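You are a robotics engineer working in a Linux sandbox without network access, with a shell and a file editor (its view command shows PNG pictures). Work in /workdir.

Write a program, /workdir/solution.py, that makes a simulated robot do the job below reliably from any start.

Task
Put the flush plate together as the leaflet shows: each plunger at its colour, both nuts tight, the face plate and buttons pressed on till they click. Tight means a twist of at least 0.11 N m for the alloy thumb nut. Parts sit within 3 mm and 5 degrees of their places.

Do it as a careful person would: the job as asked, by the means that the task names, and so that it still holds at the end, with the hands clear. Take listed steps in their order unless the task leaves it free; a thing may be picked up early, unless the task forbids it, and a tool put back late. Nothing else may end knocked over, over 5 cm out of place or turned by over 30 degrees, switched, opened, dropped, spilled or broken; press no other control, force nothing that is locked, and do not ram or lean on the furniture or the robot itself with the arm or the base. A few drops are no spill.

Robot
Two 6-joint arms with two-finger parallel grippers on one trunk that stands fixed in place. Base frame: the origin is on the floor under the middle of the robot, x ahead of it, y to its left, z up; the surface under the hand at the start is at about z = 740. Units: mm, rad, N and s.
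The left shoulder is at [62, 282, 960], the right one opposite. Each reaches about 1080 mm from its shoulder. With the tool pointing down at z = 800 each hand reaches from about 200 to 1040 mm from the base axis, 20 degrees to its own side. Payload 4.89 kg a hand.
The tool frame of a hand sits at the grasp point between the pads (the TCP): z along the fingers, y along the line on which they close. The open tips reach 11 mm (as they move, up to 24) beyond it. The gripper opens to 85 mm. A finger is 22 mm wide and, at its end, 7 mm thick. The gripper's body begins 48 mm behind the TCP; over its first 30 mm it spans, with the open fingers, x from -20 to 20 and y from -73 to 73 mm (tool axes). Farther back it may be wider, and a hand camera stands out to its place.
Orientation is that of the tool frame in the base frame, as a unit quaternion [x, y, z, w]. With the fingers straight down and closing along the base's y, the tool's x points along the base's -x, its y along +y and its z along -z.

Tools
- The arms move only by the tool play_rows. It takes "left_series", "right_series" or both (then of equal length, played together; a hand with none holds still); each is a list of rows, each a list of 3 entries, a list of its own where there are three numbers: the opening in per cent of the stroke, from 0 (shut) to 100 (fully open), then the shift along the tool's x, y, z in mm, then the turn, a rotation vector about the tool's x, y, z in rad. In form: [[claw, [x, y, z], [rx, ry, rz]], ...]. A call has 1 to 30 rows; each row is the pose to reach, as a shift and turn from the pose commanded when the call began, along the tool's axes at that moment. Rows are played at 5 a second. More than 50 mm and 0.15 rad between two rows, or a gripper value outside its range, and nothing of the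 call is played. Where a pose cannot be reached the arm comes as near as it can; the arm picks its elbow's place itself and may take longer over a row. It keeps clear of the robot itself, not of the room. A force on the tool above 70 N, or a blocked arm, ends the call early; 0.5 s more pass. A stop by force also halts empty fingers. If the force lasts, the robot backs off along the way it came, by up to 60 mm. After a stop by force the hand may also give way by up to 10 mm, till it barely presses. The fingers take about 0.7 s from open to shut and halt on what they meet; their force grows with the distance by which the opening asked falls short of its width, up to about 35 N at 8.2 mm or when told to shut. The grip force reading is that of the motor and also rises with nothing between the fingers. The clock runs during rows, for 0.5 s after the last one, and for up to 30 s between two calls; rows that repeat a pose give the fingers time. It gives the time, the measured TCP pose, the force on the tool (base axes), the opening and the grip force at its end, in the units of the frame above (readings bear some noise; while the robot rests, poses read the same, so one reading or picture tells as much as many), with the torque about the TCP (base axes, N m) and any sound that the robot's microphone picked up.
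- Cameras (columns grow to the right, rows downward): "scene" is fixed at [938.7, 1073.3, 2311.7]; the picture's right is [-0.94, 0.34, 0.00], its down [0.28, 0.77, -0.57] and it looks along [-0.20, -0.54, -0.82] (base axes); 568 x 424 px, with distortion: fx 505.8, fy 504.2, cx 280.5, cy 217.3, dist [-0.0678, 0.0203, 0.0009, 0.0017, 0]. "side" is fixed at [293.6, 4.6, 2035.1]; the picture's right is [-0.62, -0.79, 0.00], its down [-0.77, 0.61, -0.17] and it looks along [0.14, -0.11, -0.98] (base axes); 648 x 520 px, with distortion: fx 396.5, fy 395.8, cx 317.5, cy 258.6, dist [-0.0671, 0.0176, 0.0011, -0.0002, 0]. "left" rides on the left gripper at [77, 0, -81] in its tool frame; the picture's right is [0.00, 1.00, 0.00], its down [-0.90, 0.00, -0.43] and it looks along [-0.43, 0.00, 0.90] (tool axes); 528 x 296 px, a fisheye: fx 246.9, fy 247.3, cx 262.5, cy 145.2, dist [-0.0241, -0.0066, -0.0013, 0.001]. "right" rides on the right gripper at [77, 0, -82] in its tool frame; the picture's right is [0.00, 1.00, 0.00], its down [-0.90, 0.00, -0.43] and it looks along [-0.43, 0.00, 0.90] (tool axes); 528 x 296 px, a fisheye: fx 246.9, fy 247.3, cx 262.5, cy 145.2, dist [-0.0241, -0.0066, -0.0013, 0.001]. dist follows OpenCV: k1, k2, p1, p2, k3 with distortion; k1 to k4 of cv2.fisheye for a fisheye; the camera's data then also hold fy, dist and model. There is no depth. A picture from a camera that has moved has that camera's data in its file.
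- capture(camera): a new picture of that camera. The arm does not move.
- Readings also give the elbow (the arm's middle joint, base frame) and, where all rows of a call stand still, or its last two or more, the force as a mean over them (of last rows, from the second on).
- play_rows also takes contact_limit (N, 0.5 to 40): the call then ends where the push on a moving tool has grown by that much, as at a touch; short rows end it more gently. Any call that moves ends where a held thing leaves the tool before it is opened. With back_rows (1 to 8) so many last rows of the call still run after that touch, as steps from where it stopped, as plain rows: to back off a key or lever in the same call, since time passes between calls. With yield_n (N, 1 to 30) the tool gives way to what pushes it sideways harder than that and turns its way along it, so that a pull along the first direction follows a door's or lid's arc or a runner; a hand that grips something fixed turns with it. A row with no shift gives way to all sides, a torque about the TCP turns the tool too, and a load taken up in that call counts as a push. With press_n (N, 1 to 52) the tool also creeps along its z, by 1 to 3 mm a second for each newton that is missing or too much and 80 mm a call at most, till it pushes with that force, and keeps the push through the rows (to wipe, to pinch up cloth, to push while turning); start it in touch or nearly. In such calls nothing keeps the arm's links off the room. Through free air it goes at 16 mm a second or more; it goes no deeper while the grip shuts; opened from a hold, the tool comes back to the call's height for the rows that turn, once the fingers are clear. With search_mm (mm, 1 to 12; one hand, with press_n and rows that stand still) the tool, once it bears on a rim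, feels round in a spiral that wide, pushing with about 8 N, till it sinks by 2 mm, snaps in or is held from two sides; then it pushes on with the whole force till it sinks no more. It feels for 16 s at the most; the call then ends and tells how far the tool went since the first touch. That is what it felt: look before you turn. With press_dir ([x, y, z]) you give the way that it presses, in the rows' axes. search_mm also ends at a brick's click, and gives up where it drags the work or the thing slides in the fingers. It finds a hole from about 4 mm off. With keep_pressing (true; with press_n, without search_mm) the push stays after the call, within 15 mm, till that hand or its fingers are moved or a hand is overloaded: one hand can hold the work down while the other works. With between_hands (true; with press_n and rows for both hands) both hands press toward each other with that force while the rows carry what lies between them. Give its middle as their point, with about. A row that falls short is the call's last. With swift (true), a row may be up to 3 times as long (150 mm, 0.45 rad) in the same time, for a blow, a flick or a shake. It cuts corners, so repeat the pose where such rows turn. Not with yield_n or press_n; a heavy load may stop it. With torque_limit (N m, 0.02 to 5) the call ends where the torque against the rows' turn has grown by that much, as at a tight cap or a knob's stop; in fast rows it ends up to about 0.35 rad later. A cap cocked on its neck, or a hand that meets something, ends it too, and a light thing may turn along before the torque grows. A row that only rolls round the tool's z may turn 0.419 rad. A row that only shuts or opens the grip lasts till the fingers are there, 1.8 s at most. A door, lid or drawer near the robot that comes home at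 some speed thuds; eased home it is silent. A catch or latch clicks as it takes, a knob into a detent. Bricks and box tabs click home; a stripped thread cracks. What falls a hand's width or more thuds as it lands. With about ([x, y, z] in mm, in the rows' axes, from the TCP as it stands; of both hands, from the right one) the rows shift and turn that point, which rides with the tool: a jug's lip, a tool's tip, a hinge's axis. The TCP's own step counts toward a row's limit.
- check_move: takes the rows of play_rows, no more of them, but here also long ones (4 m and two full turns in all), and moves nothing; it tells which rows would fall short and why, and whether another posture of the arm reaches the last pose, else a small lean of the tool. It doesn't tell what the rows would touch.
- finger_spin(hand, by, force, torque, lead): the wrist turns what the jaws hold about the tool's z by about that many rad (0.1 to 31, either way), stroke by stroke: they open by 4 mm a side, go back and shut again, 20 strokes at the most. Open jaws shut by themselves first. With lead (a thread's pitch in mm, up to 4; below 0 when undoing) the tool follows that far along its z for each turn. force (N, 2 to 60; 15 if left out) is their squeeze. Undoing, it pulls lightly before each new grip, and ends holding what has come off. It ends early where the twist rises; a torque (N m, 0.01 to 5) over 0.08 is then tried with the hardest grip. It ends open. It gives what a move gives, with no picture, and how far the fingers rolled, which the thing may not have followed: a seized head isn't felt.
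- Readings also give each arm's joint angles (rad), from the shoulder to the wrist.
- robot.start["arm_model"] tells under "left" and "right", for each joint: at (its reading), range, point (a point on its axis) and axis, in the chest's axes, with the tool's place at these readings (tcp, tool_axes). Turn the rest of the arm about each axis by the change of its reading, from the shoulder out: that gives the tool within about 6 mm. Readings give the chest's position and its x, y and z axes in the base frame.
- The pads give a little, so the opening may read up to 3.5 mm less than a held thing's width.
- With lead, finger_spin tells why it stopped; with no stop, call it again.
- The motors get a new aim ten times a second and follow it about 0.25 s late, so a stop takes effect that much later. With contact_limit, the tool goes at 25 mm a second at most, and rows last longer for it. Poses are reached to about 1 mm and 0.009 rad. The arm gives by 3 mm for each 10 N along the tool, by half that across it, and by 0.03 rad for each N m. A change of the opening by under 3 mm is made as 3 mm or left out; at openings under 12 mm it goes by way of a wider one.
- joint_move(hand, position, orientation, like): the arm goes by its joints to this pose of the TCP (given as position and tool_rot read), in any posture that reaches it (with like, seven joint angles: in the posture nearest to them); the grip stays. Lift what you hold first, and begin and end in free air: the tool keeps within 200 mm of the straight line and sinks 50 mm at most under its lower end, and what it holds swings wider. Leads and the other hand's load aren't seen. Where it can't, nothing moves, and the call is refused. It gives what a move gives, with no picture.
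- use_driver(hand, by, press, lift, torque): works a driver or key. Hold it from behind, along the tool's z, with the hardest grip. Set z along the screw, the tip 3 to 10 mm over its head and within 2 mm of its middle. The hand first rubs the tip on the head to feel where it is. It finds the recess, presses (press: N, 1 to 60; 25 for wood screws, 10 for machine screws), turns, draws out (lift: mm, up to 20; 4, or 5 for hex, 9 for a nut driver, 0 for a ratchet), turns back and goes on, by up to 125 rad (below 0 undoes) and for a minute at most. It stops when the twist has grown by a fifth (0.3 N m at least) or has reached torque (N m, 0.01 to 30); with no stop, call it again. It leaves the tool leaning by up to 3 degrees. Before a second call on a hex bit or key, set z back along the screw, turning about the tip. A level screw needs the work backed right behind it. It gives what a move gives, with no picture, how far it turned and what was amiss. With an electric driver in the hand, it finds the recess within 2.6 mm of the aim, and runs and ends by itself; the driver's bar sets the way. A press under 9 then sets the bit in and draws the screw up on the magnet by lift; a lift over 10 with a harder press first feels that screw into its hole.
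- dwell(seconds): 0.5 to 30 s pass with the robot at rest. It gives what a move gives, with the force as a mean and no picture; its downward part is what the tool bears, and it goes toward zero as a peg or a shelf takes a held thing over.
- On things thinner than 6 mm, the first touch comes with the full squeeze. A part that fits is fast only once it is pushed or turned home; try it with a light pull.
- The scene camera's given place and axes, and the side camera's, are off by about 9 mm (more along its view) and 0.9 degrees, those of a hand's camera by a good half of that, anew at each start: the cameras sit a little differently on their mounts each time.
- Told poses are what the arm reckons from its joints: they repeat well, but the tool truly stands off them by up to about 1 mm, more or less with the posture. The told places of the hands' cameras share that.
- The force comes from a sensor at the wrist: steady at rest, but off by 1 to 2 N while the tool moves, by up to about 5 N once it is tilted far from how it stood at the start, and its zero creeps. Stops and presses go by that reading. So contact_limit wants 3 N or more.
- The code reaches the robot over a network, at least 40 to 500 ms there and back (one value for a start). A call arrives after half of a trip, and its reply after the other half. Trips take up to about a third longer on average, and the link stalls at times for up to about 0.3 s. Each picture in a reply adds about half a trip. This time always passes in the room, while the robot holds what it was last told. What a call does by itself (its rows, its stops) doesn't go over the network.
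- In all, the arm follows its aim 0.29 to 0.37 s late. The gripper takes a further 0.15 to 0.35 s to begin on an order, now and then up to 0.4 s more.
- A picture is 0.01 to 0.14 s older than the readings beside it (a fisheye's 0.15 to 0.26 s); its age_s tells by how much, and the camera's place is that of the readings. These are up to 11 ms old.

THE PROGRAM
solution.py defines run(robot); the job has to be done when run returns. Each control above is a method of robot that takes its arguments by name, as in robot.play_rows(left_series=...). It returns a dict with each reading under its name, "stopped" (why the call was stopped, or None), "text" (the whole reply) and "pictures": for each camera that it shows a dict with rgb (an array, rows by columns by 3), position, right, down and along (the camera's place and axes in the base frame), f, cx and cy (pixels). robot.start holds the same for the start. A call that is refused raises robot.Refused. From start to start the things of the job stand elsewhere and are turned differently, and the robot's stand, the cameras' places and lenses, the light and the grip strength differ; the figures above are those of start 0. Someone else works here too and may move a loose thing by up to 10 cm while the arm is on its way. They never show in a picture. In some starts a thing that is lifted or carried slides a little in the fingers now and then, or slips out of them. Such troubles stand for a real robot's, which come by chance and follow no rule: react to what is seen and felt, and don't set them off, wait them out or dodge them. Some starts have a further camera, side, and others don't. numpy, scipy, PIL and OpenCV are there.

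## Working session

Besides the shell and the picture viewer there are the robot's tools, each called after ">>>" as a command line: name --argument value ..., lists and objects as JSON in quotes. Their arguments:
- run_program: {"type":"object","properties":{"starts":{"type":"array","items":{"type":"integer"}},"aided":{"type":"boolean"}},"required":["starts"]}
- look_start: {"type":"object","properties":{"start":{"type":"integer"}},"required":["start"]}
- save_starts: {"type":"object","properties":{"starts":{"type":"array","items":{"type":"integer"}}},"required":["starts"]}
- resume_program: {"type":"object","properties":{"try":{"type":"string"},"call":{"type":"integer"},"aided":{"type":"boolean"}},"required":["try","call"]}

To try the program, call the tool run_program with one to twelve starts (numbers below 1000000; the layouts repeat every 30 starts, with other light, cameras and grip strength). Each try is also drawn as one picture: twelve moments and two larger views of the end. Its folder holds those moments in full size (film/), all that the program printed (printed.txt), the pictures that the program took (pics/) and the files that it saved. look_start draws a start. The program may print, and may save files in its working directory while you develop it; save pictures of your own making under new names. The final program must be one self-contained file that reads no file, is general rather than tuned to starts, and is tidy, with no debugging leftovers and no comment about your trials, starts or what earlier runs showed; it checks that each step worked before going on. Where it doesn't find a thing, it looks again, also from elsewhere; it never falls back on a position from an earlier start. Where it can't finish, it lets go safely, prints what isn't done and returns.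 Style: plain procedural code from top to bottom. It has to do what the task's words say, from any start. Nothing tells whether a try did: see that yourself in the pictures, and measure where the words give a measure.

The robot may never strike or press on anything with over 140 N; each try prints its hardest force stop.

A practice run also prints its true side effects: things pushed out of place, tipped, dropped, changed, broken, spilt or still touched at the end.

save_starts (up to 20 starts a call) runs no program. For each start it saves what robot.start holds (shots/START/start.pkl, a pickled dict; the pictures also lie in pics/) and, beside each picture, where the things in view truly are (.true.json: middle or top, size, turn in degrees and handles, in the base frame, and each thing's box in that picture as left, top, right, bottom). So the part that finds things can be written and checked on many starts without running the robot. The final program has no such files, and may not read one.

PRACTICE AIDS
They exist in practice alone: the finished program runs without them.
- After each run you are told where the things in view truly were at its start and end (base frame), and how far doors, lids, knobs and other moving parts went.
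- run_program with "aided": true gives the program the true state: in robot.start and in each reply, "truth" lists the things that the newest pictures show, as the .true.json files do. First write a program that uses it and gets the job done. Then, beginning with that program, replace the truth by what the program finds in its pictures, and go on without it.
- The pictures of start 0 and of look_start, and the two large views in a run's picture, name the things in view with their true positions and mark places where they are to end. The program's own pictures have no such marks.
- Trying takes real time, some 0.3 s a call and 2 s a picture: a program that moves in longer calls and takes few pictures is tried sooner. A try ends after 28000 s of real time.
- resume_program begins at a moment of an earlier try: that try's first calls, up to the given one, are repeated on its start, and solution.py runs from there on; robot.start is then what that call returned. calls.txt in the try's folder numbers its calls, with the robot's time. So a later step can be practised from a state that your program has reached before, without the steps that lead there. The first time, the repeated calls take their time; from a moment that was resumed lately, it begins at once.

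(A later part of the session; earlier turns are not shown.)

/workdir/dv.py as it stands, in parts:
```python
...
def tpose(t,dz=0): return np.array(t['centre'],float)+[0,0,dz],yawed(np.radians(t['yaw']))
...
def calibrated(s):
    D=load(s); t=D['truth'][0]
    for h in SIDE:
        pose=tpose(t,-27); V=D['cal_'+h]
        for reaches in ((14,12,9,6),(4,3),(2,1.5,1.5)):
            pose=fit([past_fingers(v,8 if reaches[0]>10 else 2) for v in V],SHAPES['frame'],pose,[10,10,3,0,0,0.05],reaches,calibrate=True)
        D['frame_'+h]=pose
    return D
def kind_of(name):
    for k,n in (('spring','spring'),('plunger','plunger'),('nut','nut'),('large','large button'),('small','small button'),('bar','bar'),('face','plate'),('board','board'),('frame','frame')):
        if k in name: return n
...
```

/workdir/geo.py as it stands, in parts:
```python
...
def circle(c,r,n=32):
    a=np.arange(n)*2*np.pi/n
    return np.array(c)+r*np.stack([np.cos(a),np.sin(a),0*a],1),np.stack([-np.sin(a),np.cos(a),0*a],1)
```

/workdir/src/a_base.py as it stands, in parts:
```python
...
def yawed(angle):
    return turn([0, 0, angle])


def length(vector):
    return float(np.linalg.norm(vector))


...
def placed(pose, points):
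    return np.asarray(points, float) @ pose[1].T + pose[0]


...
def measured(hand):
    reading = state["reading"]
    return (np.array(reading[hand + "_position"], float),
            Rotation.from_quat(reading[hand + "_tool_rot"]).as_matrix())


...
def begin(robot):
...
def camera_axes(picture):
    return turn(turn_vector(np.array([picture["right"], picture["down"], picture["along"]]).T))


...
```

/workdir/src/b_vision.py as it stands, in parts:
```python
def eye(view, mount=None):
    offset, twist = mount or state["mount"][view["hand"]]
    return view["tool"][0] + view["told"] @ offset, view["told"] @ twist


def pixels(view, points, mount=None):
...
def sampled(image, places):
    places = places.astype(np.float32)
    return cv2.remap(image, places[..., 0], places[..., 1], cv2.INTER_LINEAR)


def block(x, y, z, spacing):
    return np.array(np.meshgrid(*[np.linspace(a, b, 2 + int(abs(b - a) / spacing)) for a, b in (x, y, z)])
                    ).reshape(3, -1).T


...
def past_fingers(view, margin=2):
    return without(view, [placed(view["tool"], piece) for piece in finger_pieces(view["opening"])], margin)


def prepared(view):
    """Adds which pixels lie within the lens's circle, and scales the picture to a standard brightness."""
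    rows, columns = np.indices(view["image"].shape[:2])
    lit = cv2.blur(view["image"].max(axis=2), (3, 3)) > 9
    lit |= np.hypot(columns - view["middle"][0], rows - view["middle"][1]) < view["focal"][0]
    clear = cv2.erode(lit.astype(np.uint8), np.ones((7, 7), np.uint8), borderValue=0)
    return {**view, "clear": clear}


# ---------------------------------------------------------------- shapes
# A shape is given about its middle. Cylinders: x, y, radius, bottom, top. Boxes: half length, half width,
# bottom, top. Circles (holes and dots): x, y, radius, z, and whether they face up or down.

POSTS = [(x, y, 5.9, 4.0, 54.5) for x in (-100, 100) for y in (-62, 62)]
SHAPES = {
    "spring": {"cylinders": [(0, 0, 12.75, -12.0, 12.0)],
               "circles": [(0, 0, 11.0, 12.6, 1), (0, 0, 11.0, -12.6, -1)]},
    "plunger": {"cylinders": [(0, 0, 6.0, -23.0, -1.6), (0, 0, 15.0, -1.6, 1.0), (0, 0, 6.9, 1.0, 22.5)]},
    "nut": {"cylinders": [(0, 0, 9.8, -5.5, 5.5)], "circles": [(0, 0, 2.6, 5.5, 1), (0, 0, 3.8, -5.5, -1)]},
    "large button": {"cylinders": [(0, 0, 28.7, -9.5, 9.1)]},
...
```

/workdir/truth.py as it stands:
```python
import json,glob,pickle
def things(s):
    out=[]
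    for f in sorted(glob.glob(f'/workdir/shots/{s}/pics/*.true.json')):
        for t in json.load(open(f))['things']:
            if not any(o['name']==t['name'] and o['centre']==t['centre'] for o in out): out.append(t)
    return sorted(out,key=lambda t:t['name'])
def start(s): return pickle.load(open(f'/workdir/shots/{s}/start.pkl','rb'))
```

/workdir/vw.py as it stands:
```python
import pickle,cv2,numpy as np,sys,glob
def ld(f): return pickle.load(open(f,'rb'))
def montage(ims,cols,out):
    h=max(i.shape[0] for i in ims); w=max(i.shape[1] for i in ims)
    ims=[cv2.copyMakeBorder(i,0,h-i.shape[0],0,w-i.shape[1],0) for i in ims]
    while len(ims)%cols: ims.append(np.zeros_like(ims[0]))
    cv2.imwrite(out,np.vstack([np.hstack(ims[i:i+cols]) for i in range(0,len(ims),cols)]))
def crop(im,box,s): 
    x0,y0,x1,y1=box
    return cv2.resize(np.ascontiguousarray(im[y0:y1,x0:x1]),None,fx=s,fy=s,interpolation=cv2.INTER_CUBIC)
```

View /workdir/v/a.png

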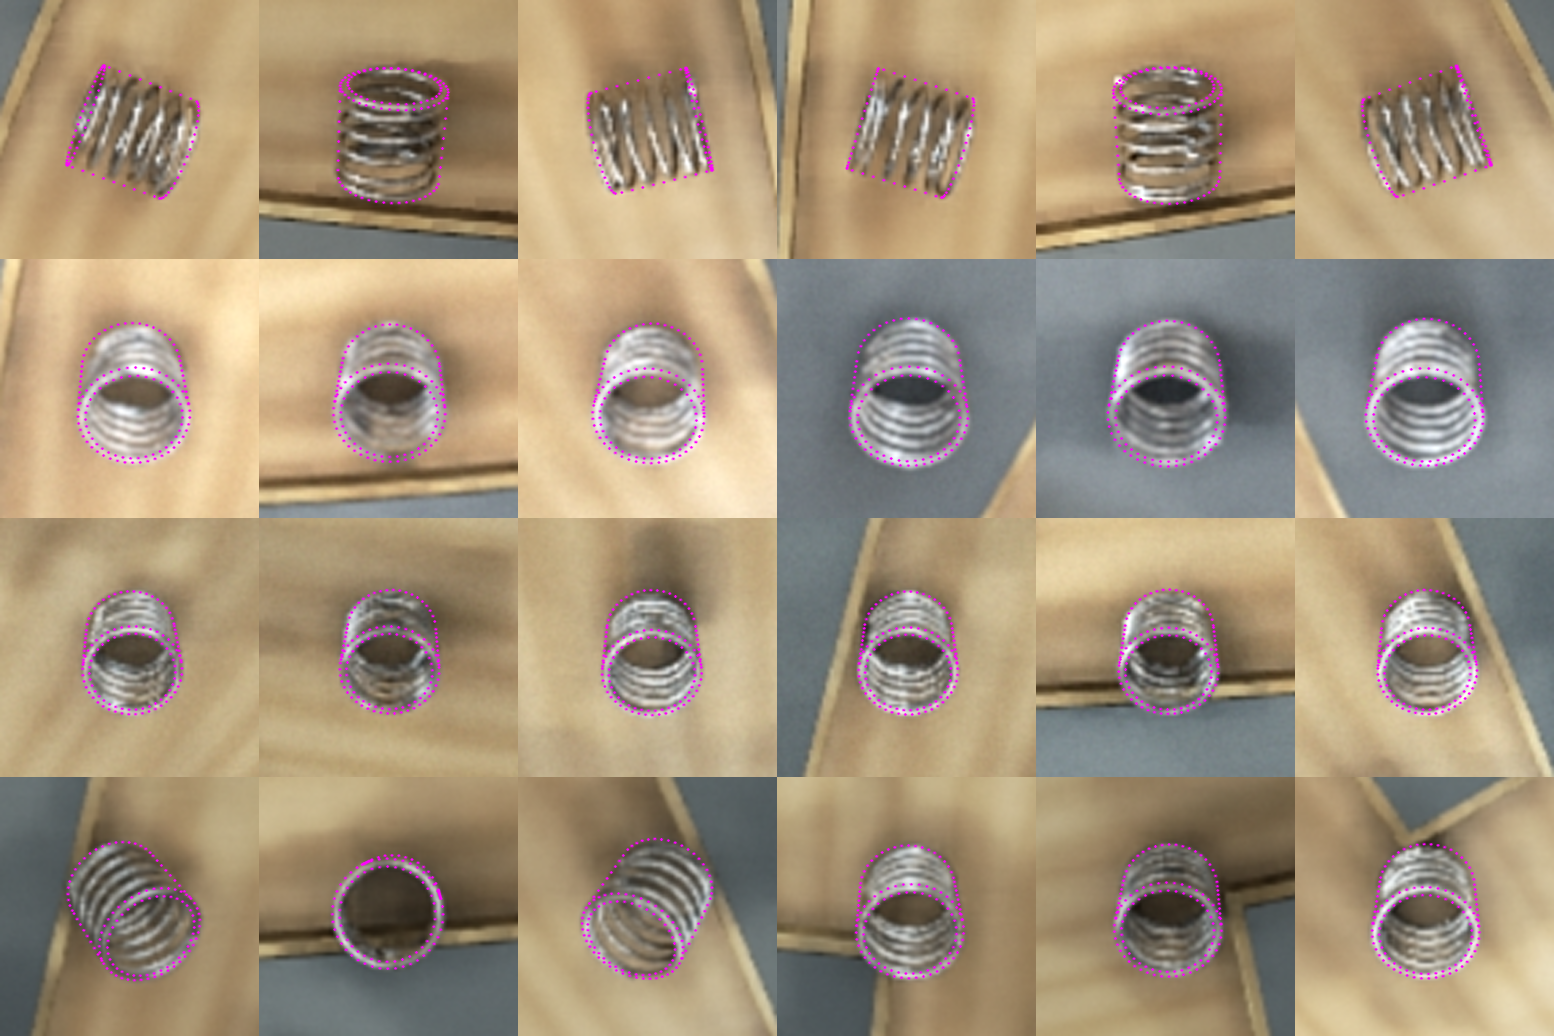

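```bash
cd /workdir && cat >> dv.py <<'E'
import truth as TR
def start_views(s):
    st=TR.start(s); out={}
    class Rb: start=st
    begin(Rb)
    for h in SIDE:
        p=st['pictures'][h]
        out[h]=prepared({"hand":h,"image":p["rgb"].astype(np.float32),"told":camera_axes(p),"tool":measured(h),"opening":85,"dist":np.array(p["dist"]),"focal":np.array([p["f"],p["fy"]]),"middle":np.array([p["cx"],p["cy"]])})
    return out
E
cat > t9.py <<'E'
from dv import *
rows={}
for s in range(40):
    V=start_views(s); T=TR.things(s)
    for h,v in V.items():
        v=past_fingers(v,10); im=v['image']; ok=v['clear']>0
        warm=(im[...,0]-im[...,2])/(im[...,0]+im[...,2]+20)
        wood=np.median(im[ok&(warm>0.12)],axis=0)
        rows.setdefault('wood',[]).append((wood,wood))
        for t in T:
            k=kind_of(t['name']); p=tpose(t)
            pts={'frame':block((-60,60),(25,45),(-22,-22),8),'plate':block((-90,90),(45,65),(6,6),10),'bar':block((-20,20),(-4,4),(4,4),4),'board':block((-110,110),(-120,120),(4,4),20) if 'parts' in t['name'] else None,'large button':block((-8,8),(-8,8),(10,10),4)}.get(k)
            if pts is None: continue
            uv=pixels(v,placed(p,pts))[None]; c=sampled(v['clear'],uv)[0]>0
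            if c.mean()>0.7: rows.setdefault(k,[]).append((np.median(sampled(im,uv)[0][c],axis=0),wood))
for k,r in rows.items():
    c=np.array([a for a,b in r]); w=np.array([b for a,b in r]); q=lambda x:np.percentile(x,[0,10,50,90,100])
    print(k,len(c),'rel bright',q(c.mean(1)/w.mean(1)),'abs',q(c.mean(1)))
    print('     warm',q((c[:,0]-c[:,2])/(c[:,0]+c[:,2]+20)),'green',q((2*c[:,1]-c[:,0]-c[:,2])/(c.sum(1)+20)))
E
python3 t9.py; python3 - <<'E'
import sys; sys.path.insert(0,'/workdir')
from truth import *
import numpy as np
for s in range(30):
    T=things(s); P=[t for t in T if any(k in t['name'] for k in('nut','spring','plunger','button'))]
    d=min((np.hypot(*(np.array(a['centre'][:2])-b['centre'][:2])),a['name'],b['name']) for i,a in enumerate(P) for b in P[:i])
    print(s,round(d[0]),[(t['centre'][:2],t['yaw']) for t in T if 'board' in t['name']],[(t['centre'][:2],t['yaw']) for t in T if 'leaflet' in t['name'] or 'frame' in t['name']])
E
```

```text
wood 80 rel bright [1. 1. 1. 1. 1.] abs [117.   141.3  166.17 185.67 211.33]
     warm [0.14 0.17 0.21 0.24 0.29] green [-0.01  0.01  0.03  0.04  0.05]
plate 70 rel bright [1.19 1.29 1.41 1.53 1.8 ] abs [194.79 205.75 232.96 252.96 254.92]
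     warm [-0.05 -0.01  0.01  0.04  0.07] green [-0.01 -0.    0.    0.01  0.01]
board 63 rel bright [0.62 0.66 0.7  0.76 0.84] abs [ 86.18  99.83 119.16 137.29 152.78]
     warm [-0.11 -0.05 -0.    0.04  0.08] green [-0.    0.    0.02  0.04  0.06]
large button 73 rel bright [0.66 0.83 1.15 1.56 2.02] abs [112.52 138.42 195.33 253.48 255.  ]
     warm [-0.01  0.    0.25  0.38  0.44] green [-0.01  0.    0.08  0.11  0.13]
frame 62 rel bright [0.35 0.41 0.46 0.54 0.74] abs [54.51 64.5  74.57 90.63 99.83]
     warm [-0.1  -0.06 -0.    0.03  0.06] green [-0.03 -0.01 -0.    0.01  0.01]
bar 60 rel bright [0.65 0.88 0.97 1.07 1.26] abs [105.67 136.05 162.29 180.91 197.8 ]
     warm [0.15 0.41 0.53 0.61 0.63] green [0.06 0.18 0.22 0.26 0.28]
0 85 [([760.0, -220.0], -92.0), ([768.0, 403.0], -90.0)] [([1050.0, 93.0], -90.0), ([755.0, 99.0], -149.0)]
1 60 [([814.0, -373.0], -91.0), ([818.0, 253.0], -90.0)] [([846.0, -50.0], 79.0)]
2 62 [([759.0, -311.0], -83.0), ([771.0, 342.0], -89.0)] [([710.0, 0.0], -172.0)]
3 85 [([678.0, -358.0], -97.0), ([718.0, 303.0], -90.0)] [([966.0, -71.0], -93.0), ([656.0, -39.0], 15.0)]
4 60 [([668.0, -318.0], -91.0), ([668.0, 303.0], -90.0)] [([712.0, -1.0], 76.0)]
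5 80 [([697.0, -263.0], -84.0), ([718.0, 403.0], -90.0)] [([687.0, 50.0], -2.0)]
6 58 [([691.0, -370.0], -83.0), ([718.0, 303.0], -90.0)] [([702.0, -53.0], 173.0)]
7 61 [([709.0, -212.0], -84.0), ([718.0, 453.0], -90.0)] [([700.0, 110.0], 136.0)]
8 82 [([606.0, -199.0], -81.0), ([628.0, 442.0], -91.0)] [([903.0, 155.0], -90.0), ([608.0, 142.0], -14.0)]
9 66 [([707.0, -350.0], -83.0), ([718.0, 303.0], -90.0)] [([675.0, 0.0], -77.0)]
10 61 [([819.0, -299.0], -91.0), ([809.0, 348.0], -92.0)] [([756.0, 43.0], 113.0)]
11 66 [([811.0, -216.0], -91.0), ([825.0, 397.0], -90.0)] [([867.0, 95.0], -80.0)]
12 71 [([603.0, -253.0], -103.0), ([618.0, 403.0], -90.0)] [([893.0, 90.0], -90.0), ([613.0, 116.0], 156.0)]
13 42 [([591.0, -203.0], -93.0), ([618.0, 453.0], -90.0)] [([887.0, 120.0], -89.0), ([606.0, 143.0], -54.0)]
14 66 [([668.0, -273.0], -90.0), ([676.0, 370.0], -90.0)] [([613.0, 25.0], 95.0)]
15 56 [([729.0, -278.0], -90.0), ([717.0, 371.0], -88.0)] [([658.0, 48.0], -55.0)]
16 68 [([768.0, -323.0], -90.0), ([768.0, 303.0], -90.0)] [([790.0, -34.0], 169.0)]
17 63 [([611.0, -413.0], -96.0), ([668.0, 253.0], -90.0)] [([662.0, -134.0], -168.0)]
18 67 [([716.0, -173.0], -94.0), ([723.0, 462.0], -89.0)] [([678.0, 129.0], 67.0)]
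19 77 [([652.0, -281.0], -87.0), ([662.0, 336.0], -92.0)] [([935.0, 62.0], -90.0), ([696.0, 0.0], -95.0)]
20 69 [([764.0, -193.0], -83.0), ([768.0, 403.0], -90.0)] [([706.0, 109.0], -12.0)]
21 51 [([694.0, -251.0], -103.0), ([768.0, 403.0], -90.0)] [([703.0, 91.0], 95.0)]
22 80 [([668.0, -356.0], -91.0), ([668.0, 303.0], -90.0)] [([942.0, -21.0], -91.0), ([618.0, -21.0], 148.0)]
23 38 [([716.0, -251.0], -89.0), ([718.0, 353.0], -90.0)] [([746.0, 30.0], 83.0)]
24 75 [([818.0, -301.0], -94.0), ([829.0, 382.0], -90.0)] [([786.0, 43.0], 51.0)]
25 89 [([710.0, -359.0], -98.0), ([718.0, 303.0], -90.0)] [([740.0, -49.0], 172.0)]
26 64 [([762.0, -198.0], -98.0)] [([708.0, 127.0], 79.0)]
27 69 [([675.0, -404.0], -99.0), ([717.0, 260.0], -91.0)] [([701.0, -68.0], -140.0)]
28 71 [([744.0, -352.0], -84.0), ([765.0, 300.0], -91.0)] [([756.0, -59.0], 163.0)]
29 67 [([792.0, -206.0], -97.0)] [([813.0, 137.0], -166.0)]
```

```bash
cd /workdir && python3 - <<'E'
s=open('src/b_vision.py').read()
a=s.index('def prepared('); b=s.index('# ---------------------------------------------------------------- shapes')
s=s[:a]+'''def prepared(view):
    """Adds to a view which pixels lie within the lens's circle, and the colour of the wood in it."""
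    image = view["image"]
    lines, columns = np.indices(image.shape[:2])
    lit = cv2.blur(image.max(axis=2), (3, 3)) > 9
    lit |= np.hypot(columns - view["middle"][0], lines - view["middle"][1]) < view["focal"][0]
    clear = cv2.erode(lit.astype(np.uint8), np.ones((7, 7), np.uint8), borderValue=0)
    warmth = (image[..., 0] - image[..., 2]) / (image[..., 0] + image[..., 2] + 20)
    wood = np.median(image[warmth >= min(0.11, np.percentile(warmth, 90))], axis=0)
    return {**view, "clear": clear, "wood": np.maximum(wood, 20)}


'''+s[b:]
open('src/b_vision.py','w').write(s)
E
cat > src/c_survey.py <<'E'


# ---------------------------------------------------------------- the table from above

CORNER = np.array([200.0, -720.0])
EXTENT = np.array([960, 1460])


def table_grid(height, spacing):
    x, y = np.indices((EXTENT / spacing).astype(int)) * spacing
    return np.dstack([x + CORNER[0], y + CORNER[1], np.full(x.shape, state["table"] + height)])


def from_above(views, pictures, height, spacing):
    """Blends pictures taken from the views into one map of a level plane; the sharper view counts more."""
    grid = table_grid(height, spacing)
    total, weights = 0.0, 0.0
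    for view, picture in zip(views, pictures):
        places = pixels(view, grid)
        sight = eye(view)[0] - grid
        weight = sampled(view["clear"], places) * (sight[..., 2] / 300 * (9e4 / np.sum(sight ** 2, axis=2)) ** 1.5) ** 2
        total = total + weight * sampled(picture, places)
        weights = weights + weight
    return (total / (weights + 0.002)).astype(np.float32)


def colour_sign(view, kind):
    """How much each pixel has the colour of a kind of thing, from -1 to 1."""
    red, green, blue = np.moveaxis(cv2.GaussianBlur(view["image"], (0, 0), 0.7) / view["wood"], 2, 0)
    bright = (red + green + blue) / 3
    cool = (blue - red) / (blue + red + 0.12)
    leafy = (green - np.maximum(red, blue)) / (green + 0.15)
    grey = (cool - 0.09) / 0.06
    signs = {"frame": lambda: np.minimum(grey, (0.66 - bright) / 0.12),
             "board": lambda: np.where((bright > 1.05) | (cool < -0.25), 0, np.minimum(grey, (bright - 0.35) / 0.2)),
             "plate": lambda: np.minimum(grey + 0.5, (bright - 1.0) / 0.15),
             "bar": lambda: (-cool - 0.16) / 0.1,
             "blue": lambda: (cool - 0.43) / 0.08,
             "green": lambda: (leafy - 0.12) / 0.06}
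    return np.clip(signs[kind](), -1, 1).astype(np.float32)


def peaks(values, spacing, apart, count):
    """The highest points of a map, as value and place."""
    tops = np.argwhere((values == ndimage.maximum_filter(values, int(2 * apart / spacing) + 1)) & (values > 0))
    found = []
    for top in sorted(tops, key=lambda cell: -values[tuple(cell)])[:8 * count]:
        if all(length(CORNER + spacing * top - place) > apart for _, place in found):
            found.append((float(values[tuple(top)]), CORNER + spacing * top))
    return found[:count]


def rectangles(views, kind, middle, count):
    """Level poses where a rectangle of the kind's size and colour stands out, the best first."""
    half_x, half_y, _, top = SHAPES[kind]["boxes"][0]
    spacing = 4.0
    sign = from_above(views, [colour_sign(view, kind) for view in views], middle + top, spacing)
    reach = int(np.hypot(half_x + 20, half_y + 20) / spacing)
    offsets = np.moveaxis(np.indices((2 * reach + 1,) * 2) - reach, 0, 2) * spacing
    angles = np.arange(0, np.pi, np.pi / 60)
    scores = []
    for angle in angles:
        beyond = np.max(np.abs(offsets @ yawed(angle)[:2, :2]) - [half_x, half_y], axis=2)
        inside, around = beyond < -1, (beyond > 2) & (beyond < 16)
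        kernel = (inside / inside.sum() - around / around.sum()).astype(np.float32)
        scores.append(cv2.filter2D(sign, -1, kernel, borderType=cv2.BORDER_CONSTANT) / 2)
    best = np.argmax(scores, axis=0)
    return [(score, (np.array([*place, state["table"] + middle]),
                     yawed(angles[best[tuple(((place - CORNER) / spacing).astype(int))]])))
            for score, place in peaks(np.max(scores, axis=0), spacing, 100, count)]


def oddness(view, size):
    """How far each pixel's colour is from all that runs on beyond it: high in spots, low along edges."""
    shrink = 9 / size
    image = cv2.resize(view["image"] / view["wood"], None, fx=shrink, fy=shrink, interpolation=cv2.INTER_AREA)
    image = np.log(image + 0.15).astype(np.float32)
    image += 1.5 * (image - image.mean(axis=2, keepdims=True))
    lines, columns = image.shape[:2]
    padded = cv2.copyMakeBorder(image, 20, 20, 20, 20, cv2.BORDER_REPLICATE)
    least = np.inf
    for angle in np.arange(32) * np.pi / 16:
        apart = [np.linalg.norm(image - cv2.getRectSubPix(padded, (columns, lines), (
            (columns + 39) / 2 + step * np.cos(angle), (lines + 39) / 2 + step * np.sin(angle))), axis=2)
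            for step in (8, 12, 16)]
        least = np.minimum(least, sum(apart) / 3)
    return cv2.resize(np.clip(least - 0.04, 0, 0.3), view["clear"].shape[::-1])
E
cat > t10.py <<'E'
from dv import *
ims=[]
for s in (61,63,69,76):
    D=calibrated(s); V=[past_fingers(v) for h in SIDE for v in D['high_'+h]]
    for k,mid,c in (('frame',0,2),('plate',15,2),('bar',13,2),('board',0,3)):
        t0=time.time(); R=rectangles(V,k,mid,c)
        print(s,k,[(round(sc,2),p[0][:2].tolist(),round(np.degrees(np.arctan2(p[1][1,0],p[1][0,0])))) for sc,p in R],[(t['centre'][:2],t['yaw']%180) for t in D['truth'] if kind_of(t['name'])==k],round(time.time()-t0,1))
    for size in (14,):
        t0=time.time(); O=[oddness(v,size) for v in V]; M=from_above(V,O,16,2.0); print(time.time()-t0)
        im=cv2.cvtColor(np.clip(M*1200,0,255).astype(np.uint8),cv2.COLOR_GRAY2BGR)
        for t in D['truth']:
            if kind_of(t['name']) in('nut','spring','plunger','large button','small button'):
                q=((np.array(t['centre'][:2])-CORNER)/2).astype(int); cv2.circle(im,(int(q[1]),int(q[0])),16,(0,255,0))
        ims.append(im)
montage(ims,2,'v/a.png')
E
python3 t10.py
```

```text
61 frame [(0.84, [844.0, -52.0], 78), (0.18, [1012.0, 640.0], 0)] [([846.0, -50.0], 79.0)] 0.5
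61 plate [(0.77, [864.0, -376.0], 90), (0.47, [1064.0, -188.0], 90)] [([864.0, -374.0], 89.0)] 0.4
61 bar [(0.88, [896.0, 380.0], 3), (0.23, [248.0, 532.0], 108)] [([893.0, 377.0], 2.0)] 0.5
61 board [(0.78, [820.0, 252.0], 90), (0.57, [816.0, -376.0], 90), (0.3, [792.0, -72.0], 174)] [([818.0, 253.0], 90.0), ([814.0, -374.0], 89.0)] 0.4
1.3941586017608643
63 frame [(0.81, [656.0, -40.0], 15), (0.2, [648.0, 316.0], 90)] [([656.0, -39.0], 14.0)] 0.5
63 plate [(0.72, [728.0, -364.0], 84), (0.34, [992.0, 48.0], 174)] [([728.0, -364.0], 83.0)] 0.5
63 bar [(0.66, [808.0, 288.0], 6), (0.23, [248.0, -508.0], 75)] [([806.0, 285.0], 6.0)] 0.6
63 board [(0.76, [716.0, 304.0], 90), (0.54, [680.0, -360.0], 84), (0.36, [700.0, -76.0], 87)] [([678.0, -358.0], 83.0), ([718.0, 303.0], 90.0)] 0.5
1.4063220024108887
69 frame [(0.83, [676.0, 0.0], 102), (0.18, [648.0, 316.0], 90)] [([675.0, 0.0], 103.0)] 0.4
69 plate [(0.82, [756.0, -344.0], 96), (0.38, [940.0, -144.0], 84)] [([756.0, -344.0], 97.0)] 0.4
69 bar [(0.91, [832.0, 288.0], 81), (0.23, [224.0, -224.0], 72)] [([831.0, 287.0], 81.0)] 0.5
69 board [(0.8, [716.0, 304.0], 90), (0.61, [708.0, -348.0], 96), (0.3, [712.0, 20.0], 90)] [([707.0, -350.0], 97.0), ([718.0, 303.0], 90.0)] 0.6
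1.8371987342834473
76 frame [(0.82, [788.0, -32.0], 168), (0.18, [1000.0, 684.0], 0)] [([790.0, -34.0], 169.0)] 0.4
76 plate [(0.84, [880.0, -352.0], 162), (0.44, [1020.0, 84.0], 90)] [([877.0, -351.0], 162.0)] 0.4
76 bar [(0.81, [908.0, 352.0], 3), (0.23, [236.0, -524.0], 72)] [([905.0, 352.0], 2.0)] 0.5
76 board [(0.77, [768.0, 300.0], 90), (0.63, [768.0, -324.0], 90), (0.28, [792.0, -104.0], 174)] [([768.0, 303.0], 90.0), ([768.0, -323.0], 90.0)] 0.4
1.333798885345459
```

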